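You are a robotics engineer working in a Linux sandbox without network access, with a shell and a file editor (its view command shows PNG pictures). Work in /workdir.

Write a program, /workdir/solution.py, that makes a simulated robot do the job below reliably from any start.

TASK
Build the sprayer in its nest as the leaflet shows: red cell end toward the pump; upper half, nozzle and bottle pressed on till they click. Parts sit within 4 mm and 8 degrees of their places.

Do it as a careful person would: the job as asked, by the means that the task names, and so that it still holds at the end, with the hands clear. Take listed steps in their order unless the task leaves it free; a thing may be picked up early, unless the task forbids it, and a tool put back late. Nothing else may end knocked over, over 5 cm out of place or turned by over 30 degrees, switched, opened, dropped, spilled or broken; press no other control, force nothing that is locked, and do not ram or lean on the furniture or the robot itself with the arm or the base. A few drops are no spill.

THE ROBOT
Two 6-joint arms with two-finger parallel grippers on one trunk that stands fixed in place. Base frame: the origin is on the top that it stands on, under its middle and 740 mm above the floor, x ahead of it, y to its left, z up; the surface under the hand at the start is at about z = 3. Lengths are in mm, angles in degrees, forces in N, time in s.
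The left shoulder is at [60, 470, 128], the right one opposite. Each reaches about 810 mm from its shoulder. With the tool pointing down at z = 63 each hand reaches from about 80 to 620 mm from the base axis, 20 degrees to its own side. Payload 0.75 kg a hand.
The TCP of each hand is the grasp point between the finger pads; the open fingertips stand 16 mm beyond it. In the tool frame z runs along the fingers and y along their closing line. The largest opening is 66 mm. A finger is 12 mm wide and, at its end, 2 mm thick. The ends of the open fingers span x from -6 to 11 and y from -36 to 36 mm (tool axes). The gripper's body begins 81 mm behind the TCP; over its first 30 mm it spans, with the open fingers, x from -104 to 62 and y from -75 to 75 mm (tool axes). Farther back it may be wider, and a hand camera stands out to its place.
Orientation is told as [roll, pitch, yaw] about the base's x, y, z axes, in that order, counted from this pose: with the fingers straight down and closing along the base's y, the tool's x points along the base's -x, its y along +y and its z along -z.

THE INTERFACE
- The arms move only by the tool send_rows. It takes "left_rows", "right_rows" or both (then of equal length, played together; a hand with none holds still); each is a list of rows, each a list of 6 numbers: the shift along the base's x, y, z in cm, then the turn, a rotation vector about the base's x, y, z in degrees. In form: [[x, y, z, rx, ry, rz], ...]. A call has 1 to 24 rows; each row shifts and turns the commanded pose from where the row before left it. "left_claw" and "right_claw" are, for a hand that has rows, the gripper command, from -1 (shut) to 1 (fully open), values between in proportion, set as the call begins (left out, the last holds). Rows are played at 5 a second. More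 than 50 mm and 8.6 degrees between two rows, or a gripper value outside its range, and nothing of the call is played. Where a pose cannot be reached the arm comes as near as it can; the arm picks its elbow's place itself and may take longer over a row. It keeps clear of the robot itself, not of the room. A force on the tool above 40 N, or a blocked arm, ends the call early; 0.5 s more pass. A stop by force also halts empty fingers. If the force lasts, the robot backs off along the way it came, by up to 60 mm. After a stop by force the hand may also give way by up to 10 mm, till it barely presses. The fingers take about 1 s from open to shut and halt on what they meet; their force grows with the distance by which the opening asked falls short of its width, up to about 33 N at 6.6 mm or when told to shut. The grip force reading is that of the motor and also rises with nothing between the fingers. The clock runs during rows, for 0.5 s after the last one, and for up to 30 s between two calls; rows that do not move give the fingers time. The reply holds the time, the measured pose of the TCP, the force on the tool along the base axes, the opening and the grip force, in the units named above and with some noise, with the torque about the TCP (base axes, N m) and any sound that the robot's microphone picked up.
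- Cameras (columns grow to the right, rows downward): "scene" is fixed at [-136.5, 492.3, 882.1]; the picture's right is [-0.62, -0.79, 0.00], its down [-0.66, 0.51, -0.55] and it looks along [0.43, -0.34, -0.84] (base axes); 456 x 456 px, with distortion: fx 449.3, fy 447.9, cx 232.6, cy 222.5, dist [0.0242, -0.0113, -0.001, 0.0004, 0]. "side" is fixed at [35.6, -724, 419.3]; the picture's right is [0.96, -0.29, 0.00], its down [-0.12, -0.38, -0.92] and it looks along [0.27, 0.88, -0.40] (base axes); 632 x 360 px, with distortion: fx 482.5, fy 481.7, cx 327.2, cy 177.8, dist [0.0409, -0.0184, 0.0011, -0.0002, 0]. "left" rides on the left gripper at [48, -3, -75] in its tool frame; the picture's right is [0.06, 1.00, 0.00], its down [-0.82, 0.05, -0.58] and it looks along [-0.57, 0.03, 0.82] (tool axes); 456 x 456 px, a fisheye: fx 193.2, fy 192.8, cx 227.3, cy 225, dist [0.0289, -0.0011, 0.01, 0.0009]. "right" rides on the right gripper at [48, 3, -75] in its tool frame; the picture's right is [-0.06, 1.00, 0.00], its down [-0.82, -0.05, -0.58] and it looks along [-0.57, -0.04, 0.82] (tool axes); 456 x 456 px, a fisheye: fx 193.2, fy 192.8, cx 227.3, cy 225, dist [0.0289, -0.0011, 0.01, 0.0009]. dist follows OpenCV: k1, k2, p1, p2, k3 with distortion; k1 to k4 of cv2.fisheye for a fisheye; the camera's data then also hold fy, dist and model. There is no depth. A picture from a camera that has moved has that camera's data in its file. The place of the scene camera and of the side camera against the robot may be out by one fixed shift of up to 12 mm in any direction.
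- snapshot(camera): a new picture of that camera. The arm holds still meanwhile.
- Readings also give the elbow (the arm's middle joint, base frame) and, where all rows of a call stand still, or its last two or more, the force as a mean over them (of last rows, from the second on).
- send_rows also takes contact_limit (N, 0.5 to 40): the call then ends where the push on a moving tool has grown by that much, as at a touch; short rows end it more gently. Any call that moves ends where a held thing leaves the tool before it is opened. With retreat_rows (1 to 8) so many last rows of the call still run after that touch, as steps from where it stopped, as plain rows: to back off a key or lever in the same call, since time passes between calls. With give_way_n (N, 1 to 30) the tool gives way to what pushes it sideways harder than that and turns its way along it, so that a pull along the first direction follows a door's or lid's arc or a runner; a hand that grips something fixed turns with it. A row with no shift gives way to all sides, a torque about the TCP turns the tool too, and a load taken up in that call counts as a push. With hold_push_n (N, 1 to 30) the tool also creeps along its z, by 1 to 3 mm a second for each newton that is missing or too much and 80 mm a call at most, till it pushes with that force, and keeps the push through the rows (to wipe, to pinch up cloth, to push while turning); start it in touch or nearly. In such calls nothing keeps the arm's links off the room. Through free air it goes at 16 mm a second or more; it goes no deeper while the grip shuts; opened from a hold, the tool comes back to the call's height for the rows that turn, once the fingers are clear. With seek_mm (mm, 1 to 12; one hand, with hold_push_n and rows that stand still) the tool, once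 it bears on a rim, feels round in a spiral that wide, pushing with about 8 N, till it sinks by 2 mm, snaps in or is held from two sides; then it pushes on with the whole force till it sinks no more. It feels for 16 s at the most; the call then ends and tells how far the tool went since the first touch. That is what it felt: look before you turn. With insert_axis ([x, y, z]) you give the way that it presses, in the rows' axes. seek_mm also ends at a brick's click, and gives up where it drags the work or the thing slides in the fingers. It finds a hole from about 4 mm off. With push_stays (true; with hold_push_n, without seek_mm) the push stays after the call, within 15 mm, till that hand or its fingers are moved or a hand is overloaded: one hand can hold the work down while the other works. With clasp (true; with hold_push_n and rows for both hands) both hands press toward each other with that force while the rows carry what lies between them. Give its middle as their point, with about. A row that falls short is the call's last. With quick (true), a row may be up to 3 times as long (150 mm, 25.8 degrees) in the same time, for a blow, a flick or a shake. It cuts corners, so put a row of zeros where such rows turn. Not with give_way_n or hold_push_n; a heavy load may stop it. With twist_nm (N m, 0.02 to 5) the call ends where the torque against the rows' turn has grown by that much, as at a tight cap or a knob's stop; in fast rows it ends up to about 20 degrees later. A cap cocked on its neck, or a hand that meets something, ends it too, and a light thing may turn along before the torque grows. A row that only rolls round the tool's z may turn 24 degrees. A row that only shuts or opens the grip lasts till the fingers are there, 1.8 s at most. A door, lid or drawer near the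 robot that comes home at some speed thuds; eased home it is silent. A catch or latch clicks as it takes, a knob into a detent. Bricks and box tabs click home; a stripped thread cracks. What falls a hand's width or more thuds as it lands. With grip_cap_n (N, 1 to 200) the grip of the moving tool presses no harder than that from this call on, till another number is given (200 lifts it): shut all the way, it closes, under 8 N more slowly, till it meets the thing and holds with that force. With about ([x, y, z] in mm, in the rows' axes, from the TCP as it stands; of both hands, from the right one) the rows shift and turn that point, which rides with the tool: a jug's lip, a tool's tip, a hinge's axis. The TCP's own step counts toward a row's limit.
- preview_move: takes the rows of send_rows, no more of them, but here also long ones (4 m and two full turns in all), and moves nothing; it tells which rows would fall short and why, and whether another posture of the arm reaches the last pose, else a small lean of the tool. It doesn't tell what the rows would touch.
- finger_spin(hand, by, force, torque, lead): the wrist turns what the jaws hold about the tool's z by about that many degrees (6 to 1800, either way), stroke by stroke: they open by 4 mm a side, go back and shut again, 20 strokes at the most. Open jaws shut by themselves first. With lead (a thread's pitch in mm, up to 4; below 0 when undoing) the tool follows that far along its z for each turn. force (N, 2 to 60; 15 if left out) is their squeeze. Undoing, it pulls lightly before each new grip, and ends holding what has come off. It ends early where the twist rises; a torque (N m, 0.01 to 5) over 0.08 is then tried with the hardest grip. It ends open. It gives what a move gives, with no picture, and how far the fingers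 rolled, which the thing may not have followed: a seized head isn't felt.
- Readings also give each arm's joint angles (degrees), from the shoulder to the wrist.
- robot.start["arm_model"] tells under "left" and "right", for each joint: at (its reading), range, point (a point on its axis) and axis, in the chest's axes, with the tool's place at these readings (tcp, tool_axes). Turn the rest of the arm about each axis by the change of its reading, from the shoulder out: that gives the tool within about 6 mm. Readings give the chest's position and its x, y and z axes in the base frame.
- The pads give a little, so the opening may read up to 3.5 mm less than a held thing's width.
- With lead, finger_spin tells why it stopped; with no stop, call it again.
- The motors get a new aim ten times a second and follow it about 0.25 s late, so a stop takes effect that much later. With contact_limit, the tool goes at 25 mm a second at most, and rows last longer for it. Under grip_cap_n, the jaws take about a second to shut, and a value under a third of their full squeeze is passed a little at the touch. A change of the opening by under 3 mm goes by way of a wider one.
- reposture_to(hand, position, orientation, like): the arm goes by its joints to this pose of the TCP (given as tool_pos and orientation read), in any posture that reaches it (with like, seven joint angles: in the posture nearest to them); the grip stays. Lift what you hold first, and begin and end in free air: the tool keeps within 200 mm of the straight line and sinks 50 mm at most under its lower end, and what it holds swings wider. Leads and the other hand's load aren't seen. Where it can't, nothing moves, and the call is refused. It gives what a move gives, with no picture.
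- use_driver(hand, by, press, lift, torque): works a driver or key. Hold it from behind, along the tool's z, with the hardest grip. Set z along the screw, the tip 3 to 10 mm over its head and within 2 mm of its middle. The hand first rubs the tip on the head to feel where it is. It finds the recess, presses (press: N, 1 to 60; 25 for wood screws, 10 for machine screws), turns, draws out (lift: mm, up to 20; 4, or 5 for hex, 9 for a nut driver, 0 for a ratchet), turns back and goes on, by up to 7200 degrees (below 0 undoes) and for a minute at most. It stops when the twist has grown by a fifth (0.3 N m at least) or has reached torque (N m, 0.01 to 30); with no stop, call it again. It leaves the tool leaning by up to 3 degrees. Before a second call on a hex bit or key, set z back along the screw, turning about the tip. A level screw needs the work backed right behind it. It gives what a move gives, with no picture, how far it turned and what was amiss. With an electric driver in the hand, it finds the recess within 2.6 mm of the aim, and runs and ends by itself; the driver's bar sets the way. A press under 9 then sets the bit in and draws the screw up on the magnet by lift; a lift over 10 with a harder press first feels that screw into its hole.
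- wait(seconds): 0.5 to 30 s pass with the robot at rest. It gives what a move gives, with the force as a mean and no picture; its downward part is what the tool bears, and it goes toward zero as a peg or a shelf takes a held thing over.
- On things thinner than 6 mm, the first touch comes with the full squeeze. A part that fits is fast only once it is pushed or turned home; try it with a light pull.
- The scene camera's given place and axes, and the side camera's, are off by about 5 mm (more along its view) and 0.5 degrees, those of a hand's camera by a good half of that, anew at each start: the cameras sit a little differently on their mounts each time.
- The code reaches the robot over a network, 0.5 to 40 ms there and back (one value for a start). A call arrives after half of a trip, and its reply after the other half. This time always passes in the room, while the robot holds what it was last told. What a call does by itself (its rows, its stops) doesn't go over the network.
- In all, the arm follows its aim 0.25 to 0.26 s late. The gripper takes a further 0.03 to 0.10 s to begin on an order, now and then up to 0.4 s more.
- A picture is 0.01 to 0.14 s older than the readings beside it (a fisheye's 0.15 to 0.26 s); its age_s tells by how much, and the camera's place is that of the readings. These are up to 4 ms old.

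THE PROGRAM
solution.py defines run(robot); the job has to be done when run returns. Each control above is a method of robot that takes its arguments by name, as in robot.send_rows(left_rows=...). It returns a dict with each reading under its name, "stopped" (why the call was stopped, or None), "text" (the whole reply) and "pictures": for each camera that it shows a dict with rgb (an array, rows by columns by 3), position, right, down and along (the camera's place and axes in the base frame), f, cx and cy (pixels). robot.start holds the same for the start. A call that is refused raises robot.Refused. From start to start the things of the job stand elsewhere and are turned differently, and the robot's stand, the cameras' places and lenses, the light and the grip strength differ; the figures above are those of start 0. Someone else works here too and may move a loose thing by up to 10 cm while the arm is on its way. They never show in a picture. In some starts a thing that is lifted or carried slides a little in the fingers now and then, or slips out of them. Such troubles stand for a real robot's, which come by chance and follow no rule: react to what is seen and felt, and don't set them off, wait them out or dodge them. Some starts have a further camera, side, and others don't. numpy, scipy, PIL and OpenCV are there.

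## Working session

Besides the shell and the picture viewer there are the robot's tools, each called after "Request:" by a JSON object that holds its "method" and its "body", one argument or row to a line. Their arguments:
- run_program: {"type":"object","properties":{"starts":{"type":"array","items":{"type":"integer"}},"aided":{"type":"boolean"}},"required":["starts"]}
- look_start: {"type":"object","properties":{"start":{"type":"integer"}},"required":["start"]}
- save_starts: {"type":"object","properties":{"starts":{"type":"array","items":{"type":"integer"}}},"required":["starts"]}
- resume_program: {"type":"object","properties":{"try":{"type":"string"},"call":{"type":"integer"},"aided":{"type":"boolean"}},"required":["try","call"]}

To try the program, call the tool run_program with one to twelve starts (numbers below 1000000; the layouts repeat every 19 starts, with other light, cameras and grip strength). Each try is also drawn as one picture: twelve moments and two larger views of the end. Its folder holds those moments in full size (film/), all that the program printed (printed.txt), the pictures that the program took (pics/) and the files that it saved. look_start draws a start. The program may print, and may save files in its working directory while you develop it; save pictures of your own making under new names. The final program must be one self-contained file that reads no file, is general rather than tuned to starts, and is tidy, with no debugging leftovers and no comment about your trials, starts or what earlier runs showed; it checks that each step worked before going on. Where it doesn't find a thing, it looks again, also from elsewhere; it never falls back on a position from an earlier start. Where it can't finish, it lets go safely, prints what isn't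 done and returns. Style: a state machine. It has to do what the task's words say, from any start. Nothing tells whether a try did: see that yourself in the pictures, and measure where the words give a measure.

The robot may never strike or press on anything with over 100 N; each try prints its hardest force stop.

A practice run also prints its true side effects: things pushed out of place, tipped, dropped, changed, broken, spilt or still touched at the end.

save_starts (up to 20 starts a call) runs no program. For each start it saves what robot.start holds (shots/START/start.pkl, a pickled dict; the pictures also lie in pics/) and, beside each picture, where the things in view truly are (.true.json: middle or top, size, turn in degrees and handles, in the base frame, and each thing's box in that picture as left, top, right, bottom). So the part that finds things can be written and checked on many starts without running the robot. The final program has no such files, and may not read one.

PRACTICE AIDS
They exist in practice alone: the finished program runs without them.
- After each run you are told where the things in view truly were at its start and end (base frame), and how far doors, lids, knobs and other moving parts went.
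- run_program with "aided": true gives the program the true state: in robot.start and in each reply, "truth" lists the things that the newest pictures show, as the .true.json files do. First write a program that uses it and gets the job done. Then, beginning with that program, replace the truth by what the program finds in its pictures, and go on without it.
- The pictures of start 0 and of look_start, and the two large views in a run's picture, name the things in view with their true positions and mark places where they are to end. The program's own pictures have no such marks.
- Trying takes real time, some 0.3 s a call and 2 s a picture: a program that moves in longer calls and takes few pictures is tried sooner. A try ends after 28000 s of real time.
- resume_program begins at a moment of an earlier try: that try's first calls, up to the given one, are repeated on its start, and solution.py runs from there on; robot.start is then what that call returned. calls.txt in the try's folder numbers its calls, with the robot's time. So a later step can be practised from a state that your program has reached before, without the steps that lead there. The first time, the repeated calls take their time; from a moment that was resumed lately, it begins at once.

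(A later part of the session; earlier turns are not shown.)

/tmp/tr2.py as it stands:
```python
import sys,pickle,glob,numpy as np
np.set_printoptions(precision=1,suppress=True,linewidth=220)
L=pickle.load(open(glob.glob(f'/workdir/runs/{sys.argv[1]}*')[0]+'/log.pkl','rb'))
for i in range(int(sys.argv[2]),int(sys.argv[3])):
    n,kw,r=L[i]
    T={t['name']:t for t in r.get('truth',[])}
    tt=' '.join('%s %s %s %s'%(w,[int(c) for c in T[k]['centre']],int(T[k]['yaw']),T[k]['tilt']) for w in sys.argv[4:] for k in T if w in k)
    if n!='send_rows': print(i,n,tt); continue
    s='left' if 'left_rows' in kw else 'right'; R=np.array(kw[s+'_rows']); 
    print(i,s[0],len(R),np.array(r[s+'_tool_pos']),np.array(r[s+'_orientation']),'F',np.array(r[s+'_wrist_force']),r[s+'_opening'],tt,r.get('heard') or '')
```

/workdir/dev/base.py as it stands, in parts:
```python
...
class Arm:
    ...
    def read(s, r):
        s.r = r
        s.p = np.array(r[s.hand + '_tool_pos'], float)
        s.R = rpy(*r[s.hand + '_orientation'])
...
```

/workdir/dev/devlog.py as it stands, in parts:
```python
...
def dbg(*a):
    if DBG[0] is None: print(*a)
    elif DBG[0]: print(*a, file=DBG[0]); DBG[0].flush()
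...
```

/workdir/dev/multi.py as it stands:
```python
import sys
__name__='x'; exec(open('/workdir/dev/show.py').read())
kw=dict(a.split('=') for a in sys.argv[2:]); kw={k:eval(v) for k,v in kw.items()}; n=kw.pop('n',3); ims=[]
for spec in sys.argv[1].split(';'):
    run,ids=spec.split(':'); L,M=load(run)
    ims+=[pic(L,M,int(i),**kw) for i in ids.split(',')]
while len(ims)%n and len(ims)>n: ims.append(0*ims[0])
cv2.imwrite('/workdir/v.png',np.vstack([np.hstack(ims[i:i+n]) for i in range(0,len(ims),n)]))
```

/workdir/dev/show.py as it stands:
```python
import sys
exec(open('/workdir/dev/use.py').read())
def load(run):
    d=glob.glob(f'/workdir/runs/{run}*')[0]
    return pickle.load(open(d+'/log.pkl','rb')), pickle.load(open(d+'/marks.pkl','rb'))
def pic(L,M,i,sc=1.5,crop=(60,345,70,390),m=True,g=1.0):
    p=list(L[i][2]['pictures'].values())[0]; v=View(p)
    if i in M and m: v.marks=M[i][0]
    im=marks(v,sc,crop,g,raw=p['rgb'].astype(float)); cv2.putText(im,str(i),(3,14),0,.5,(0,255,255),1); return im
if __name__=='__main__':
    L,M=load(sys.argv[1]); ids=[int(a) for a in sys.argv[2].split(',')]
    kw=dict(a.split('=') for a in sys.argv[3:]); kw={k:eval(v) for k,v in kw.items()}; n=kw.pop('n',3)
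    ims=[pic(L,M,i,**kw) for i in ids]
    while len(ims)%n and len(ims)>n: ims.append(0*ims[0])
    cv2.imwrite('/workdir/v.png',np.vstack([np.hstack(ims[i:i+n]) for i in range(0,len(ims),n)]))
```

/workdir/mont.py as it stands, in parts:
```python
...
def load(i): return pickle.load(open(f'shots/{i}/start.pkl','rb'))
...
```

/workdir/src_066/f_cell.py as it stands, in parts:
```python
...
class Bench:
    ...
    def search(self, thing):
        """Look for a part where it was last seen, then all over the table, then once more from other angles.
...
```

Request:
{"method": "run_program", "body": {
  "starts": [201,1,5,213,215,217,219,229,230,212,214,216],
  "aided": true
}}

```text
start 201: the program ran to its end; ended at 752 s after 545 calls; force stops 0; side effects: none; picture: runs/066_start201/film.png
truly, at the start (base frame, mm): lower housing half middle [259.0, 277.0, 8.0], turned -96.0 degrees; sprayer pump middle [360.0, -369.0, 12.0], turned 90.0 degrees; purple battery cell middle [286.0, -7.0, 15.0], turned 163.0 degrees; flanged bottle collar middle [230.0, -211.0, 20.0], turned -90.0 degrees; black-keyed switch panel middle [395.0, -175.0, 23.0], turned 0.0 degrees; muzzle plate middle [395.0, -251.0, 23.0], turned 0.0 degrees; upper housing half middle [544.0, 235.0, 10.0], turned 91.0 degrees; spray nozzle middle [334.0, -277.0, 15.0], turned 0.0 degrees; sprayer bottle middle [239.0, -272.0, 24.0], turned -90.0 degrees; sprayer leaflet middle [557.0, -107.0, 133.0], turned -91.0 degrees
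truly, at the end (base frame, mm): lower housing half middle [284.0, 31.0, 18.0], turned -89.0 degrees; sprayer pump middle [343.0, 29.0, 28.0], turned -90.0 degrees; purple battery cell middle [245.0, 110.0, 23.0], turned -89.0 degrees; flanged bottle collar middle [317.0, -27.0, 28.0], turned -90.0 degrees; black-keyed switch panel middle [342.0, 125.0, 28.0], turned 1.0 degrees; muzzle plate middle [344.0, -68.0, 28.0], turned 1.0 degrees; upper housing half middle [283.0, 31.0, 38.0], turned -89.0 degrees; spray nozzle middle [344.0, -77.0, 27.0], turned 0.0 degrees; sprayer bottle middle [271.0, -27.0, 27.0], turned -90.0 degrees; sprayer leaflet middle [557.0, -107.0, 133.0], turned -91.0 degrees
The sprayer is built.

start 1: the program ran to its end; ended at 691 s after 521 calls; force stops 0; side effects: none; picture: runs/066_start1/film.png
truly, at the start (base frame, mm): lower housing half middle [142.0, 186.0, 8.0], turned -64.0 degrees; sprayer pump middle [96.0, -175.0, 12.0], turned 114.0 degrees; purple battery cell middle [303.0, -473.0, 7.0], turned -128.0 degrees; flanged bottle collar middle [230.0, -261.0, 20.0], turned -90.0 degrees; black-keyed switch panel middle [395.0, -224.0, 23.0], turned 0.0 degrees; muzzle plate middle [395.0, -301.0, 23.0], turned 0.0 degrees; upper housing half middle [470.0, 399.0, 10.0], turned 76.0 degrees; spray nozzle middle [334.0, -327.0, 15.0], turned 0.0 degrees; sprayer bottle middle [239.0, -322.0, 24.0], turned -90.0 degrees; sprayer leaflet middle [560.0, -90.0, 133.0], turned -92.0 degrees
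truly, at the end (base frame, mm): lower housing half middle [284.0, -21.0, 18.0], turned -89.0 degrees; sprayer pump middle [343.0, -22.0, 28.0], turned -89.0 degrees; purple battery cell middle [243.0, 59.0, 23.0], turned -90.0 degrees; flanged bottle collar middle [317.0, -78.0, 28.0], turned -91.0 degrees; black-keyed switch panel middle [342.0, 73.0, 28.0], turned 1.0 degrees; muzzle plate middle [345.0, -119.0, 28.0], turned 1.0 degrees; upper housing half middle [283.0, -21.0, 38.0], turned -89.0 degrees; spray nozzle middle [345.0, -128.0, 27.0], turned 1.0 degrees; sprayer bottle middle [271.0, -77.0, 27.0], turned -91.0 degrees; sprayer leaflet middle [560.0, -90.0, 133.0], turned -92.0 degrees
truly, parts that move: door lever turns from 0 (shut) to 40 (open) degrees: -0 at the start, -0 to -0 on the way, -0 at the end
The sprayer is built.

start 5: the program ran to its end; ended at 875 s after 659 calls; force stops 0; side effects: none; picture: runs/066_start5/film.png
truly, at the start (base frame, mm): lower housing half middle [367.0, 294.0, 8.0], turned -101.0 degrees; sprayer pump middle [370.0, -22.0, 20.0], turned 140.0 degrees; purple battery cell middle [227.0, -377.0, 7.0], turned 74.0 degrees; flanged bottle collar middle [280.0, -211.0, 20.0], turned -90.0 degrees; black-keyed switch panel middle [445.0, -174.0, 23.0], turned 0.0 degrees; muzzle plate middle [445.0, -251.0, 23.0], turned 0.0 degrees; upper housing half middle [644.0, 303.0, 10.0], turned 29.0 degrees; spray nozzle middle [384.0, -277.0, 15.0], turned 0.0 degrees; sprayer bottle middle [289.0, -272.0, 24.0], turned -90.0 degrees; sprayer leaflet middle [634.0, -70.0, 133.0], turned -90.0 degrees
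truly, at the end (base frame, mm): lower housing half middle [334.0, 30.0, 18.0], turned -89.0 degrees; sprayer pump middle [393.0, 29.0, 28.0], turned -89.0 degrees; purple battery cell middle [291.0, 109.0, 23.0], turned -89.0 degrees; flanged bottle collar middle [368.0, -27.0, 28.0], turned -89.0 degrees; black-keyed switch panel middle [391.0, 125.0, 28.0], turned 1.0 degrees; muzzle plate middle [395.0, -68.0, 28.0], turned 1.0 degrees; upper housing half middle [334.0, 30.0, 38.0], turned -89.0 degrees; spray nozzle middle [395.0, -77.0, 28.0], turned 2.0 degrees; sprayer bottle middle [322.0, -28.0, 27.0], turned -89.0 degrees
Setback: the lower half does not lie in the fingers as it should
Setback: the muzzle plate does not go down into its groove
The sprayer is built.

start 213: the program ran to its end; ended at 690 s after 532 calls; force stops 0; side effects: none; picture: runs/066_start213/film.png
truly, at the start (base frame, mm): lower housing half middle [136.0, 232.0, 8.0], turned -82.0 degrees; sprayer pump middle [136.0, -8.0, 20.0], turned 155.0 degrees; purple battery cell middle [240.0, -54.0, 15.0], turned 10.0 degrees; flanged bottle collar middle [180.0, -261.0, 20.0], turned -90.0 degrees; black-keyed switch panel middle [345.0, -224.0, 23.0], turned 0.0 degrees; muzzle plate middle [345.0, -301.0, 23.0], turned 0.0 degrees; upper housing half middle [389.0, 254.0, 10.0], turned -8.0 degrees; spray nozzle middle [284.0, -327.0, 15.0], turned 0.0 degrees; sprayer bottle middle [189.0, -322.0, 24.0], turned -90.0 degrees; sprayer leaflet middle [513.0, -186.0, 133.0], turned -87.0 degrees
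truly, at the end (base frame, mm): lower housing half middle [234.0, -18.0, 18.0], turned -89.0 degrees; sprayer pump middle [293.0, -17.0, 28.0], turned -89.0 degrees; purple battery cell middle [194.0, 62.0, 23.0], turned -90.0 degrees; flanged bottle collar middle [267.0, -75.0, 28.0], turned -89.0 degrees; black-keyed switch panel middle [291.0, 77.0, 28.0], turned 1.0 degrees; muzzle plate middle [295.0, -116.0, 28.0], turned 1.0 degrees; upper housing half middle [234.0, -18.0, 38.0], turned -89.0 degrees; spray nozzle middle [295.0, -125.0, 28.0], turned 1.0 degrees; sprayer bottle middle [222.0, -76.0, 27.0], turned -89.0 degrees; sprayer leaflet middle [513.0, -186.0, 133.0], turned -87.0 degrees
Setback: the left arm was stopped: stopped in row 7 (left hand): the held thing left the tool; the commanded pose is now the measured one
The sprayer is built.

start 215: the program ran to its end; ended at 668 s after 519 calls; force stops 0; side effects: none; picture: runs/066_start215/film.png
truly, at the start (base frame, mm): lower housing half middle [172.0, 238.0, 8.0], turned -101.0 degrees; sprayer pump middle [142.0, -83.0, 12.0], turned -90.0 degrees; purple battery cell middle [267.0, -75.0, 15.0], turned -67.0 degrees; flanged bottle collar middle [230.0, -261.0, 20.0], turned -90.0 degrees; black-keyed switch panel middle [395.0, -224.0, 23.0], turned 0.0 degrees; muzzle plate middle [395.0, -301.0, 23.0], turned 0.0 degrees; upper housing half middle [493.0, 312.0, 10.0], turned -157.0 degrees; spray nozzle middle [334.0, -327.0, 15.0], turned 0.0 degrees; sprayer bottle middle [239.0, -322.0, 24.0], turned -90.0 degrees; sprayer leaflet middle [577.0, -99.0, 133.0], turned -91.0 degrees
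truly, at the end (base frame, mm): lower housing half middle [284.0, -21.0, 18.0], turned -89.0 degrees; sprayer pump middle [343.0, -23.0, 28.0], turned -89.0 degrees; purple battery cell middle [243.0, 59.0, 23.0], turned -88.0 degrees; flanged bottle collar middle [317.0, -78.0, 28.0], turned -91.0 degrees; black-keyed switch panel middle [342.0, 74.0, 28.0], turned 1.0 degrees; muzzle plate middle [345.0, -119.0, 28.0], turned 1.0 degrees; upper housing half middle [283.0, -20.0, 38.0], turned -89.0 degrees; spray nozzle middle [345.0, -128.0, 27.0], turned -1.0 degrees; sprayer bottle middle [271.0, -78.0, 27.0], turned -91.0 degrees; sprayer leaflet middle [577.0, -99.0, 133.0], turned -91.0 degrees
Setback: the upper half is not where it was
The sprayer is built.

start 217: the program ran to its end; ended at 622 s after 479 calls; force stops 0; side effects: none; picture: runs/066_start217/film.png
truly, at the start (base frame, mm): lower housing half middle [203.0, 250.0, 8.0], turned -105.0 degrees; sprayer pump middle [243.0, -83.0, 20.0], turned -33.0 degrees; purple battery cell middle [214.0, 17.0, 15.0], turned 146.0 degrees; flanged bottle collar middle [230.0, -261.0, 20.0], turned -90.0 degrees; black-keyed switch panel middle [395.0, -225.0, 23.0], turned 0.0 degrees; muzzle plate middle [395.0, -301.0, 23.0], turned 0.0 degrees; upper housing half middle [497.0, 308.0, 10.0], turned 134.0 degrees; spray nozzle middle [334.0, -327.0, 15.0], turned 0.0 degrees; sprayer bottle middle [239.0, -322.0, 24.0], turned -90.0 degrees; sprayer leaflet middle [569.0, -91.0, 133.0], turned -87.0 degrees
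truly, at the end (base frame, mm): lower housing half middle [284.0, -20.0, 18.0], turned -89.0 degrees; sprayer pump middle [343.0, -22.0, 28.0], turned -89.0 degrees; purple battery cell middle [242.0, 59.0, 23.0], turned -89.0 degrees; flanged bottle collar middle [317.0, -78.0, 28.0], turned -90.0 degrees; black-keyed switch panel middle [343.0, 73.0, 28.0], turned 1.0 degrees; muzzle plate middle [345.0, -119.0, 28.0], turned 1.0 degrees; upper housing half middle [284.0, -20.0, 38.0], turned -89.0 degrees; spray nozzle middle [345.0, -128.0, 27.0], turned -1.0 degrees; sprayer bottle middle [272.0, -78.0, 27.0], turned -90.0 degrees; sprayer leaflet middle [569.0, -91.0, 133.0], turned -87.0 degrees
The sprayer is built.

start 219: the program ran to its end; ended at 805 s after 619 calls; force stops 0; side effects: none; picture: runs/066_start219/film.png
truly, at the start (base frame, mm): lower housing half middle [163.0, 250.0, 8.0], turned -59.0 degrees; sprayer pump middle [345.0, -429.0, 12.0], turned 30.0 degrees; purple battery cell middle [337.0, -168.0, 12.0], turned -40.0 degrees; flanged bottle collar middle [230.0, -261.0, 20.0], turned -90.0 degrees; black-keyed switch panel middle [395.0, -224.0, 23.0], turned 0.0 degrees; muzzle plate middle [395.0, -301.0, 23.0], turned 0.0 degrees; upper housing half middle [482.0, 336.0, 10.0], turned 66.0 degrees; spray nozzle middle [334.0, -327.0, 15.0], turned 0.0 degrees; sprayer bottle middle [239.0, -322.0, 24.0], turned -90.0 degrees; sprayer leaflet middle [559.0, -212.0, 133.0], turned -84.0 degrees
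truly, at the end (base frame, mm): lower housing half middle [284.0, -20.0, 18.0], turned -89.0 degrees; sprayer pump middle [343.0, -21.0, 28.0], turned -89.0 degrees; purple battery cell middle [244.0, 59.0, 23.0], turned -89.0 degrees; flanged bottle collar middle [317.0, -77.0, 28.0], turned -91.0 degrees; black-keyed switch panel middle [342.0, 74.0, 28.0], turned 1.0 degrees; muzzle plate middle [344.0, -118.0, 28.0], turned 0.0 degrees; upper housing half middle [283.0, -20.0, 38.0], turned -90.0 degrees; spray nozzle middle [344.0, -128.0, 28.0], turned -1.0 degrees; sprayer bottle middle [271.0, -77.0, 27.0], turned -91.0 degrees; sprayer leaflet middle [559.0, -212.0, 133.0], turned -84.0 degrees
Setback: the lower half does not lie in the fingers as it should
Setback: the left arm was stopped: stopped in row 1 (left hand): the held thing left the tool; the commanded pose is now the measured one
Setback: a latch has come undone
The sprayer is built.

start 229: the program ran to its end; ended at 640 s after 472 calls; force stops 0; side effects: none; picture: runs/066_start229/film.png
truly, at the start (base frame, mm): lower housing half middle [142.0, 186.0, 8.0], turned -64.0 degrees; sprayer pump middle [96.0, -175.0, 12.0], turned 114.0 degrees; purple battery cell middle [303.0, -473.0, 7.0], turned -128.0 degrees; flanged bottle collar middle [230.0, -261.0, 20.0], turned -90.0 degrees; black-keyed switch panel middle [395.0, -225.0, 23.0], turned 0.0 degrees; muzzle plate middle [395.0, -301.0, 23.0], turned 0.0 degrees; upper housing half middle [470.0, 398.0, 10.0], turned 76.0 degrees; spray nozzle middle [334.0, -327.0, 15.0], turned 0.0 degrees; sprayer bottle middle [239.0, -322.0, 24.0], turned -90.0 degrees; sprayer leaflet middle [560.0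, -91.0, 133.0], turned -92.0 degrees
truly, at the end (base frame, mm): lower housing half middle [284.0, -19.0, 18.0], turned -89.0 degrees; sprayer pump middle [343.0, -20.0, 28.0], turned -89.0 degrees; purple battery cell middle [245.0, 61.0, 23.0], turned -91.0 degrees; flanged bottle collar middle [317.0, -77.0, 28.0], turned -90.0 degrees; black-keyed switch panel middle [342.0, 75.0, 28.0], turned 0.0 degrees; muzzle plate middle [345.0, -117.0, 28.0], turned 1.0 degrees; upper housing half middle [284.0, -19.0, 38.0], turned -89.0 degrees; spray nozzle middle [345.0, -126.0, 28.0], turned 0.0 degrees; sprayer bottle middle [271.0, -77.0, 27.0], turned -90.0 degrees; sprayer leaflet middle [560.0, -91.0, 133.0], turned -92.0 degrees
truly, parts that move: door lever turns from 0 (shut) to 40 (open) degrees: -0 at the start, -0 to -0 on the way, -0 at the end
The sprayer is built.

start 230: the program ran to its end; ended at 750 s after 585 calls; force stops 0; side effects: none; picture: runs/066_start230/film.png
truly, at the start (base frame, mm): lower housing half middle [178.0, 266.0, 8.0], turned -66.0 degrees; sprayer pump middle [124.0, -123.0, 12.0], turned 116.0 degrees; purple battery cell middle [299.0, 99.0, 15.0], turned 109.0 degrees; flanged bottle collar middle [230.0, -261.0, 20.0], turned -90.0 degrees; black-keyed switch panel middle [395.0, -224.0, 23.0], turned 0.0 degrees; muzzle plate middle [395.0, -301.0, 23.0], turned 0.0 degrees; upper housing half middle [491.0, 354.0, 10.0], turned 136.0 degrees; spray nozzle middle [334.0, -327.0, 15.0], turned 0.0 degrees; sprayer bottle middle [239.0, -322.0, 24.0], turned -90.0 degrees; sprayer leaflet middle [574.0, -178.0, 133.0], turned -92.0 degrees
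truly, at the end (base frame, mm): lower housing half middle [284.0, -20.0, 18.0], turned -89.0 degrees; sprayer pump middle [343.0, -21.0, 28.0], turned -89.0 degrees; flanged bottle collar middle [317.0, -77.0, 28.0], turned -91.0 degrees; black-keyed switch panel middle [342.0, 75.0, 28.0], turned 1.0 degrees; muzzle plate middle [344.0, -118.0, 28.0], turned 1.0 degrees; upper housing half middle [283.0, -19.0, 38.0], turned -90.0 degrees; spray nozzle middle [344.0, -127.0, 28.0], turned 1.0 degrees; sprayer bottle middle [271.0, -77.0, 27.0], turned -90.0 degrees; sprayer leaflet middle [574.0, -178.0, 133.0], turned -92.0 degrees
truly, parts that move: door lever turns from 0 (shut) to 40 (open) degrees: -0 at the start, -0 to -0 on the way, -0 at the end
The sprayer is built.

start 212: the program ran to its end; ended at 608 s after 176 calls; force stops 0; side effects: none; picture: runs/066_start212/film.png
truly, at the start (base frame, mm): lower housing half middle [207.0, 248.0, 8.0], turned -96.0 degrees; sprayer pump middle [154.0, -172.0, 18.0], turned 110.0 degrees; purple battery cell middle [276.0, -406.0, 7.0], turned -86.0 degrees; flanged bottle collar middle [130.0, -261.0, 20.0], turned -90.0 degrees; black-keyed switch panel middle [295.0, -225.0, 23.0], turned 0.0 degrees; muzzle plate middle [295.0, -301.0, 23.0], turned 0.0 degrees; upper housing half middle [448.0, 301.0, 10.0], turned 175.0 degrees; spray nozzle middle [234.0, -327.0, 15.0], turned 0.0 degrees; sprayer bottle middle [139.0, -322.0, 24.0], turned -90.0 degrees; sprayer leaflet middle [468.0, -129.0, 133.0], turned -93.0 degrees
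truly, at the end (base frame, mm): lower housing half middle [185.0, -21.0, 18.0], turned -90.0 degrees; sprayer pump middle [154.0, -172.0, 18.0], turned 110.0 degrees; purple battery cell middle [180.0, -428.0, 7.0], turned -86.0 degrees; flanged bottle collar middle [130.0, -261.0, 20.0], turned -90.0 degrees; black-keyed switch panel middle [295.0, -225.0, 23.0], turned 0.0 degrees; muzzle plate middle [295.0, -301.0, 23.0], turned 0.0 degrees; upper housing half middle [448.0, 301.0, 10.0], turned 175.0 degrees; spray nozzle middle [234.0, -327.0, 15.0], turned 0.0 degrees; sprayer bottle middle [139.0, -322.0, 24.0], turned -90.0 degrees; sprayer leaflet middle [468.0, -129.0, 133.0], turned -93.0 degrees
Setback: the cell is not where it was
Setback: the cell lies where no hand can take it
Setback: the cell lies where no hand can take it
Setback: the cell lies where no hand can take it
Setback: the cell lies where no hand can take it
Setback: the cell lies where no hand can take it
Setback: the cell lies where no hand can take it
Setback: the cell lies where no hand can take it
Setback: the cell lies where no hand can take it
Setback: the cell lies where no hand can take it
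Setback: the cell lies where no hand can take it
Setback: the cell lies where no hand can take it
Not done: cell, pump, collar, muzzle plate, switch panel, upper half, nozzle, bottle

start 214: the program ran to its end; ended at 756 s after 428 calls; force stops 0; side effects: none; picture: runs/066_start214/film.png
truly, at the start (base frame, mm): lower housing half middle [367.0, 294.0, 8.0], turned -101.0 degrees; sprayer pump middle [370.0, -22.0, 20.0], turned 140.0 degrees; purple battery cell middle [227.0, -378.0, 7.0], turned 74.0 degrees; flanged bottle collar middle [280.0, -211.0, 20.0], turned -90.0 degrees; black-keyed switch panel middle [445.0, -175.0, 23.0], turned 0.0 degrees; muzzle plate middle [445.0, -251.0, 23.0], turned 0.0 degrees; upper housing half middle [644.0, 303.0, 10.0], turned 29.0 degrees; spray nozzle middle [384.0, -277.0, 15.0], turned 0.0 degrees; sprayer bottle middle [289.0, -272.0, 24.0], turned -90.0 degrees; sprayer leaflet middle [634.0, -70.0, 133.0], turned -90.0 degrees
truly, at the end (base frame, mm): lower housing half middle [335.0, 29.0, 18.0], turned -90.0 degrees; sprayer pump middle [346.0, -19.0, 20.0], turned -97.0 degrees; purple battery cell middle [296.0, 109.0, 23.0], turned -89.0 degrees; flanged bottle collar middle [280.0, -211.0, 20.0], turned -90.0 degrees; black-keyed switch panel middle [445.0, -175.0, 23.0], turned 0.0 degrees; muzzle plate middle [445.0, -251.0, 23.0], turned 0.0 degrees; upper housing half middle [644.0, 303.0, 10.0], turned 29.0 degrees; spray nozzle middle [384.0, -277.0, 15.0], turned 0.0 degrees; sprayer bottle middle [289.0, -272.0, 24.0], turned -90.0 degrees
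Setback: the pump is not where it was
Setback: the fingers did not close on the pump
Setback: the fingers did not close on the pump
Setback: the fingers did not close on the pump
Setback: a finger meets something beside the pump
Setback: the fingers did not close on the pump
Setback: the fingers did not close on the pump
Setback: the fingers did not close on the pump
Setback: the fingers did not close on the pump
Setback: the fingers did not close on the pump
Setback: the fingers did not close on the pump
Setback: the fingers did not close on the pump
Not done: pump, collar, muzzle plate, switch panel, upper half, nozzle, bottle

start 216: the program ran to its end; ended at 596 s after 455 calls; force stops 0; side effects: none; picture: runs/066_start216/film.png
truly, at the start (base frame, mm): lower housing half middle [104.0, 238.0, 8.0], turned -85.0 degrees; sprayer pump middle [311.0, 57.0, 12.0], turned 91.0 degrees; purple battery cell middle [255.0, 95.0, 15.0], turned 41.0 degrees; flanged bottle collar middle [130.0, -261.0, 20.0], turned -90.0 degrees; black-keyed switch panel middle [295.0, -225.0, 23.0], turned 0.0 degrees; muzzle plate middle [295.0, -301.0, 23.0], turned 0.0 degrees; upper housing half middle [420.0, 294.0, 10.0], turned -71.0 degrees; spray nozzle middle [234.0, -327.0, 15.0], turned 0.0 degrees; sprayer bottle middle [139.0, -322.0, 24.0], turned -90.0 degrees; sprayer leaflet middle [455.0, -165.0, 133.0], turned -90.0 degrees
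truly, at the end (base frame, mm): lower housing half middle [184.0, -20.0, 18.0], turned -89.0 degrees; sprayer pump middle [243.0, -24.0, 28.0], turned -89.0 degrees; purple battery cell middle [145.0, 59.0, 23.0], turned -89.0 degrees; flanged bottle collar middle [217.0, -78.0, 28.0], turned -89.0 degrees; black-keyed switch panel middle [241.0, 75.0, 28.0], turned 1.0 degrees; muzzle plate middle [245.0, -118.0, 28.0], turned 1.0 degrees; upper housing half middle [184.0, -20.0, 38.0], turned -89.0 degrees; spray nozzle middle [245.0, -128.0, 28.0], turned 1.0 degrees; sprayer bottle middle [172.0, -78.0, 27.0], turned -90.0 degrees; sprayer leaflet middle [455.0, -165.0, 133.0], turned -90.0 degrees
The sprayer is built.
```

```bash
cd /workdir; grep -v "settle\|STATE choose\|STATE recover" runs/066_start214/dbg.txt | cut -c1-170 | grep -n "" | sed -n '/STATE unroll\|STATE find pump/,$p' | cut -d: -f2- | grep -v "guess" | head -90
```

```text
STATE unroll pump call 156
   look 159 r nest 0.95/0.40 lower half 0.71/0.61 pump 0.71/1.00
   rolls [-10  -7 -14 -30  -1  42  -5  -6  10   2   8  -8] T [286, -35, 20] -90 0 [8, 32]
   look 161 r nest 0.90/0.36 lower half 0.75/0.66 pump 0.88/1.00
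   rolls [-18 -16 -28 -24  22 111  27  23  75   3  14 -28] T [286, -35, 20] -90 0 [8, 32]
STATE fetch pump call 161
   plan pump 0.1 left [0 0 0] 9 lean 1 roll 0.0
   look 164 l nest 0.81/0.25 lower half 0.75/0.56 pump 0.00/1.00
SETBACK the pump is not where it was
STATE inspect pump call 166
   look 168 l nest 0.83/0.50 lower half 0.88/0.89
STATE find pump call 168
   look 171 r nest 0.95/0.53 lower half 0.75/0.86
   offset pump [ 57.8 -52.7  -8.5   0.   -1.5   3.8] T [341, -30, 20] -86 135 [4, 37]
STATE unroll pump call 171
   look 173 r nest 0.96/0.34 lower half 0.85/0.61 pump 0.68/1.00
   rolls [-11 -11  -9  -4 -35 -35  -8 -26 -10  15   4 -26] T [341, -30, 20] -86 135 [4, 37]
   look 175 r nest 0.82/0.42 lower half 0.77/0.63 pump 0.86/1.00
   rolls [-34 -20 -13   0 -48 -63 -46 -38 -19  32  27  -9] T [341, -30, 20] -86 135 [4, 37]
   look 177 r nest 0.87/0.35 lower half 0.78/0.47 pump 0.69/0.53
   rolls [-61   9 -12 -20 -82 -96 -60 -58 -32  34  51 -41] T [341, -30, 20] -86 135 [4, 37]
   plan pump 0.1 right [0 0 0] 9 lean 1 roll 0.0
   look 179 r nest 0.90/0.37 lower half 0.81/0.67 pump 0.72/1.00
   look 181 r nest 0.89/0.34 lower half 0.83/0.63 pump 0.71/1.00
   gripped pump 0.1 [ 3.6  4.  15.8 -1.   1.1 -0.3]
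SETBACK the fingers did not close on the pump
STATE inspect pump call 191
   look 194 l nest 0.85/0.50 lower half 0.89/0.91
STATE unroll pump call 194
   widened pump 0 [0.05 1.  ] [0.69 0.83]
   look 197 r nest 0.91/0.33 lower half 0.81/0.66 pump 0.69/0.83
   rolls [  5  -1  -5   2  -6 -20 -23   4  11   3  -5  -5] T [347, -23, 20] -95 102 [6, 35]
   look 199 r nest 0.91/0.35 lower half 0.65/0.60 pump 0.88/0.96
   rolls [ 33 -20 -21 -20 -11 -41 -61 -28  35   3 -30 -33] T [347, -23, 20] -95 102 [6, 35]
   look 201 r nest 0.87/0.36 lower half 0.79/0.52 pump 0.59/0.46
   rolls [ 27 -32 -33 -44 -40 -72 -92 -57  32 -12 -23 -61] T [347, -23, 20] -95 102 [6, 35]
   plan pump 0.3 right [0 0 0] 9 lean 1 roll 0.0
   look 204 r nest 0.86/0.26 lower half 0.78/0.64 pump 0.81/0.99
   look 206 r nest 0.75/0.25 lower half 0.79/0.58 pump 0.85/0.99
   gripped pump 0.0 [-4.9  2.3 15.8  0.7 -1.4 -0.3]
SETBACK the fingers did not close on the pump
STATE inspect pump call 217
   look 220 l nest 0.82/0.50 lower half 0.89/0.89
STATE unroll pump call 220
   widened pump 0 [0.27 0.83] [0.73 0.8 ]
   look 223 r nest 0.92/0.35 lower half 0.80/0.67 pump 0.73/0.80
   rolls [ -8  -6 -26 -22 -37   3 -31  37  -8  -8 -17 -10] T [347, -21, 20] -96 62 [4, 36]
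   look 225 r nest 0.94/0.36 lower half 0.66/0.63 pump 0.80/0.98
   rolls [-18 -26 -31 -33 -70   5 -23 105  15  -2 -36 -40] T [347, -21, 20] -96 62 [4, 36]
   plan pump 1.1 right [0 0 0] 9 lean 9 roll 0.0
   plan pump 1.1 right [0 0 0] 9 lean 9 roll 0.0
   plan pump 0.1 left [0 0 0] 9 lean 1 roll 0.0
   look 228 l nest 0.86/0.25 lower half 0.78/0.64 pump 0.82/0.96
   look 230 l nest 0.78/0.22 lower half 0.79/0.54 pump 0.76/0.97
   gripped pump 30.4 [-1.6 -3.9  2.1  0.3  0.4  0.9]
SETBACK the fingers did not close on the pump
STATE inspect pump call 242
   look 244 l nest 0.82/0.51 lower half 0.92/0.88
STATE unroll pump call 244
   look 247 r nest 0.91/0.33 lower half 0.80/0.66 pump 0.73/0.79
   rolls [ -9   3 -39 -14 -35   2 -22  40  -3   0 -25 -12] T [347, -21, 20] -96 60 [4, 36]
   plan pump 1.1 right [0 0 0] 9 lean 9 roll 0.0
   plan pump 1.1 right [0 0 0] 9 lean 9 roll 0.0
   plan pump 0.3 left [0 0 0] 9 lean 1 roll 0.0
   look 250 l nest 0.96/0.38 lower half 0.77/0.57 pump 0.91/0.95
   look 252 l nest 0.91/0.31 lower half 0.74/0.56 pump 0.82/0.96
SETBACK a finger meets something beside the pump
STATE inspect pump call 260
   look 263 l nest 0.83/0.50 lower half 0.93/0.86
STATE unroll pump call 263
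   look 266 r nest 0.92/0.34 lower half 0.83/0.63 pump 0.69/0.81
   rolls [ -4  -9 -26 -19 -40  -9 -32  35   2  -6 -15 -12] T [347, -21, 20] -96 60 [4, 36]
   look 268 r nest 0.91/0.37 lower half 0.67/0.60 pump 0.84/0.95
   rolls [ -6 -25 -26 -34 -73  -6 -21 114  31   7 -35 -29] T [347, -21, 20] -96 60 [4, 36]
   plan pump 1.1 right [-12   0   0] 9 lean 1 roll 0.0
   plan pump 1.1 right [-12   0   0] 9 lean 1 roll 0.0
   plan pump 1.1 left [0 0 0] 9 lean 11 roll 0.0
   plan pump 1.0 left [0 0 0] 9 lean 11 roll 0.0
   plan pump 1.1 left [0 0 0] 9 lean 11 roll 0.0
   plan pump 1.0 left [0 0 0] 9 lean 11 roll 0.0
   plan pump 1.1 left [0 0 0] 9 lean 11 roll 0.0
   plan pump 1.9 left [0 0 0] 9 lean 11 roll 0.0
   plan pump 1.0 left [0 0 0] 9 lean 11 roll 0.0
   plan pump 1.1 left [0 0 0] 9 lean 11 roll 0.0
   plan pump 2.0 left [0 0 0] 9 lean 9 roll 0.0
   look 270 r nest 0.94/0.37 lower half 0.74/0.62 pump 0.75/0.95
   look 272 r nest 0.88/0.28 lower half 0.81/0.54 pump 0.91/0.98
   gripped pump 32.2 [-0.3  2.6  0.2 -0.3  0.5  0.4]
SETBACK the fingers did not close on the pump
STATE inspect pump call 285
```

```bash
cd /workdir && grep -v "settle\|STATE choose\|STATE recover" runs/066_start212/dbg.txt | cut -c1-150 | grep -v guess | sed -n '1,60p' | tail -32
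```

```text
   look 57 l nest 0.76/0.18 lower half 0.79/0.48
   look 59 l nest 0.82/0.21 lower half 0.76/0.49
   touch 0.7 F -2.0 7.23 lag 1.1
   look 69 l nest 0.82/0.21 lower half 0.73/0.47
   offset lower half [ 1.2  0.2  9.1 -1.1 -1.4  0.8] T [186, -22, 27] -89 2 [11, 42]
   look 72 l nest 0.80/0.19 lower half 0.76/0.47
   look 75 l nest 0.78/0.22 lower half 0.76/0.48
   touch 5.8 F -5.4 11.6 lag 2.1
   look 95 l nest 0.80/0.19 lower half 0.78/0.47
   offset lower half [ 0.5  0.   0.7  0.  -0.2  0. ] T [185, -21, 18] -90 0 [8, 28]
STATE release lower half call 95
STATE check lower half call 99
   look 102 r nest 0.99/0.29 lower half 0.92/0.85
   offset lower half [ 0.5 -0.5  1.5 -0.  -0.4  0.1] T [185, -21, 18] -90 0 [8, 28]
STATE fetch cell call 102
   plan cell 3.8 right [-9  0  0] 9 lean 2 roll 0.0
   look 104 r cell 0.00/1.00
SETBACK the cell is not where it was
STATE inspect cell call 108
   look 110 r nest 0.97/0.34 lower half 0.83/0.90
STATE find cell call 110
   look 112 r nest 0.81/0.36 lower half 0.94/0.17
   look 114 r nest 0.72/0.08
   offset cell [  31.1 -486.8  -13.4    0.    -0.6    3.8] T [180, -428, 7] -86 0 [0, 14]
STATE fetch cell call 114
SETBACK the cell lies where no hand can take it
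STATE inspect cell call 116
   look 118 r nest 0.96/0.35 lower half 0.89/0.89
STATE find cell call 118
   look 120 r nest 0.84/0.28
   offset cell [  31.6 -486.7  -12.7    0.    -0.3    4. ] T [180, -428, 7] -86 0 [0, 14]
STATE fetch cell call 120
```

```bash
cd /workdir && python dev/multi.py "066_start214:168,171,179,181,199,206" sc=1.3 n=3 "crop=(20,345,50,410)"; python /tmp/tr2.py 066_start214 176 193 pump | cut -c1-170
```

```text
176 r 6 [385.5 -66.9  74.1] [-3.8 -0.5 49.3] F [ 1.5 -0.5  2.1] 65.9 pump [341, -30, 20] -86 135 
177 snapshot pump [341, -30, 20] -86 135
178 r 10 [339.2  -9.2  78.2] [-3.1  2.8 92. ] F [0.5 1.9 2.3] 41.6 pump [341, -30, 20] -86 135 
179 snapshot pump [341, -30, 20] -86 135
180 r 4 [342.9 -11.3  51.5] [-3.4  2.9 92.4] F [-1.4 -1.3  1.5] 41.6 pump [341, -30, 20] -86 135 
181 snapshot pump [341, -30, 20] -86 135
182 r 2 [341.8 -10.1  50.3] [-3.1  2.5 92.3] F [ 2.8  5.5 -2.9] 41.6 pump [341, -30, 20] -86 135 
183 r 3 [342.1  -9.4  48.9] [-3.3  2.2 92.5] F [6.  9.8 0.5] 41.6 pump [341, -30, 20] -86 135 
184 r 3 [341.6  -8.7  43.4] [-3.3  2.1 92.6] F [ 1.3  3.4 12.3] 41.3 pump [341, -30, 20] -86 135 
185 r 3 [342.5  -8.   43.7] [-3.7  1.7 92.6] F [-0.3  0.4 16.8] 41.0 pump [341, -30, 20] -86 135 
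186 r 10 [344.5  -7.   47.7] [-4.2  1.2 92.3] F [-1.  -3.4  7.2] 0.1 pump [347, -29, 20] -90 121 
187 r 6 [341.8  -6.6  43.7] [-3.8  1.5 92.6] F [-2.7 -3.6  2.6] 42.2 pump [347, -23, 20] -95 102 
188 l 3 [244.8 377.6 171.2] [ 0.6 -0.9  2.6] F [ 1.8 -1.5 -0.6] 65.9 pump [347, -23, 20] -95 102 
189 r 3 [341.9  -6.6  43.7] [-3.8  1.5 92.6] F [-2.2 -4.3  2.6] 42.1 pump [347, -23, 20] -95 102 
190 r 3 [341.6  -7.2  49.3] [-3.6  1.8 92.6] F [-0.4  1.8 -4.6] 42.1 pump [347, -23, 20] -95 102 
191 r 4 [341.6  -7.5  65.9] [-3.4  2.1 92.6] F [-0.5  0.8 -4.2] 42.1 pump [347, -23, 20] -95 102 
192 r 15 [ 250.2 -382.3  176.4] [-1.9 -3.  -1.6] F [3.4 2.7 1.8] 42.1 pump [347, -23, 20] -95 102 
```

View /workdir/v.png

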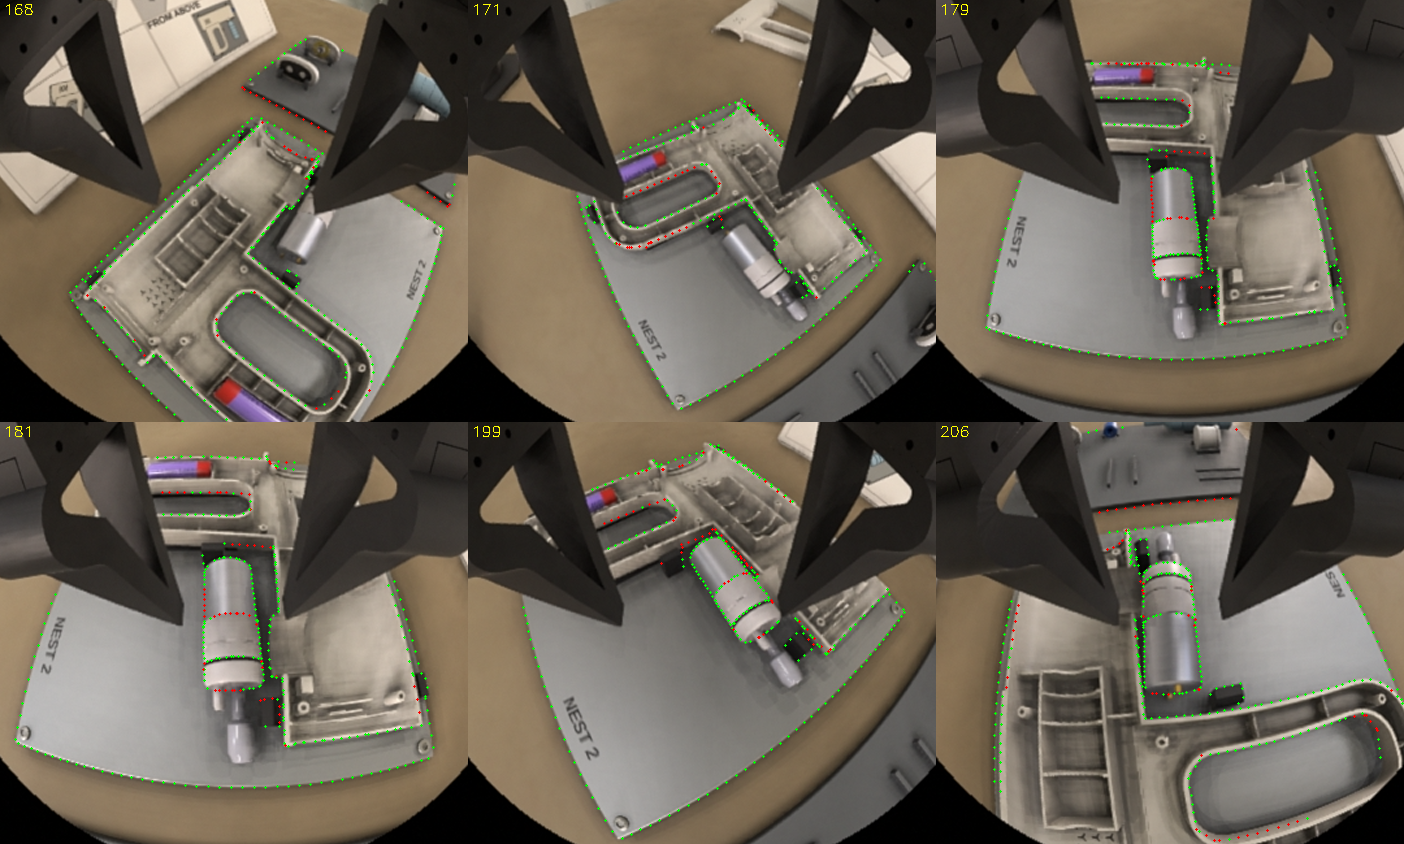

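```bash
cd /workdir && cat > dev/moves.py <<'EOF'
import re,glob,numpy as np
for d in sorted(glob.glob('/workdir/runs/0[456]*')):
    try: txt=open(d+'/dbg.txt').read()
    except Exception: continue
    for m in re.finditer(r'SETBACK the (.*) is not where it was',txt):
        n=m.group(1); call=int(re.search(r'call (\d+)',txt[m.end():]).group(1))
        import pickle
        try: L=pickle.load(open(d+'/log.pkl','rb'))
        except Exception: continue
        key={'lower half':'lower h','upper half':'upper h'}.get(n,n)
        seq=[(i,t) for i,l in enumerate(L[:call+40]) for t in (l[2] or {}).get('truth',[]) if key in t['name']]
        best=None
        for (i,a),(j,b) in zip(seq,seq[1:]):
            if abs(j-call)<40 and np.hypot(*np.subtract(a['centre'],b['centre'])[:2])>15 and j>call-12:
                best=(a,b); break
        if best: a,b=best; print(d.split('/')[-1],n,[int(x) for x in a['centre']],'->',[int(x) for x in b['centre']],'d',round(np.hypot(*np.subtract(a['centre'],b['centre'])[:2])),'yaw',a['yaw'],b['yaw'],'tilt',a['tilt'],b['tilt'])
EOF
time python dev/moves.py
```

```text
040_start26 cell [255, 95, 56] -> [189, -24, 80] d 136 yaw 41.0 -53.0 tilt 0 2
044_start36 upper half [527, 366, 10] -> [479, 428, 10] d 78 yaw -89.0 -87.0 tilt 0 0
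046_start38 cell [235, -17, 15] -> [236, -47, 15] d 30 yaw -90.0 -90.0 tilt 36 36
046_start41 pump [155, -172, 58] -> [243, -22, 81] d 174 yaw 110.0 -90.0 tilt 0 0
046_start42 pump [85, -137, 12] -> [18, -127, 12] d 68 yaw -90.0 176.0 tilt 0 155
048_start53 nozzle [284, -277, 15] -> [292, -217, 15] d 61 yaw 0.0 -24.0 tilt 90 90
049_start49 upper half [544, 236, 10] -> [572, 312, 10] d 81 yaw 91.0 89.0 tilt 0 0
049_start61 pump [84, -136, 12] -> [55, -91, 13] d 54 yaw -90.0 -90.0 tilt 0 80
049_start62 pump [285, -35, 20] -> [250, -23, 20] d 37 yaw -90.0 -110.0 tilt 0 10
049_start64 cell [255, 95, 57] -> [143, -77, 41] d 205 yaw 41.0 0.0 tilt 1 1
050_start61 pump [281, 144, 55] -> [293, -21, 63] d 165 yaw -90.0 -90.0 tilt 10 2
050_start72 upper half [504, 313, 10] -> [513, 375, 11] d 63 yaw 22.0 24.0 tilt 0 0
050_start73 upper half [479, 363, 10] -> [504, 309, 10] d 60 yaw 97.0 97.0 tilt 0 0
050_start74 cell [185, -127, 50] -> [244, 2, 85] d 142 yaw 179.0 36.0 tilt 1 14
050_start74 nozzle [384, -277, 15] -> [387, -223, 15] d 54 yaw 0.0 14.0 tilt 90 90
051_start74 cell [184, -123, 53] -> [243, 15, 83] d 150 yaw 179.0 29.0 tilt 1 13
051_start82 cell [267, -75, 15] -> [239, -28, 15] d 55 yaw -67.0 -70.0 tilt 0 0
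051_start83 cell [232, 155, 7] -> [304, 148, 7] d 72 yaw 0.0 174.0 tilt 0 112
051_start86 cell [235, -70, 15] -> [230, -120, 15] d 50 yaw -90.0 -88.0 tilt 36 36
051_start87 pump [360, -369, 12] -> [425, -438, 12] d 95 yaw 90.0 93.0 tilt 0 122
054_start102 upper half [420, 294, 10] -> [365, 339, 10] d 71 yaw -71.0 -71.0 tilt 0 0
054_start96 cell [303, -473, 7] -> [306, -527, 7] d 54 yaw -128.0 -128.0 tilt 0 0
055_start112 cell [187, -130, 48] -> [246, 2, 83] d 145 yaw -180.0 42.0 tilt 36 24
057_start118 pump [284, 141, 55] -> [290, -23, 59] d 164 yaw -90.0 -90.0 tilt 9 1
057_start122 cell [310, 160, 7] -> [405, 142, 7] d 97 yaw 0.0 165.0 tilt 0 159
059_start129 upper half [504, 313, 10] -> [493, 384, 10] d 72 yaw 22.0 22.0 tilt 0 0
059_start131 cell [183, -129, 55] -> [240, -1, 85] d 140 yaw -180.0 37.0 tilt 0 18
059_start133 pump [218, -18, 58] -> [345, 29, 64] d 135 yaw 180.0 -90.0 tilt 0 1
064_start207 cell [188, -125, 59] -> [247, 10, 87] d 147 yaw 179.0 30.0 tilt 1 18
066_start212 cell [276, -406, 7] -> [215, -419, 7] d 62 yaw -86.0 -86.0 tilt 0 0
066_start214 pump [286, -35, 20] -> [337, -30, 20] d 51 yaw -90.0 -83.0 tilt 0 159
066_start215 upper half [493, 312, 10] -> [412, 318, 10] d 81 yaw -157.0 -162.0 tilt 0 0
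real	0m7.170s
user	0m2.451s
sys	0m1.983s
```

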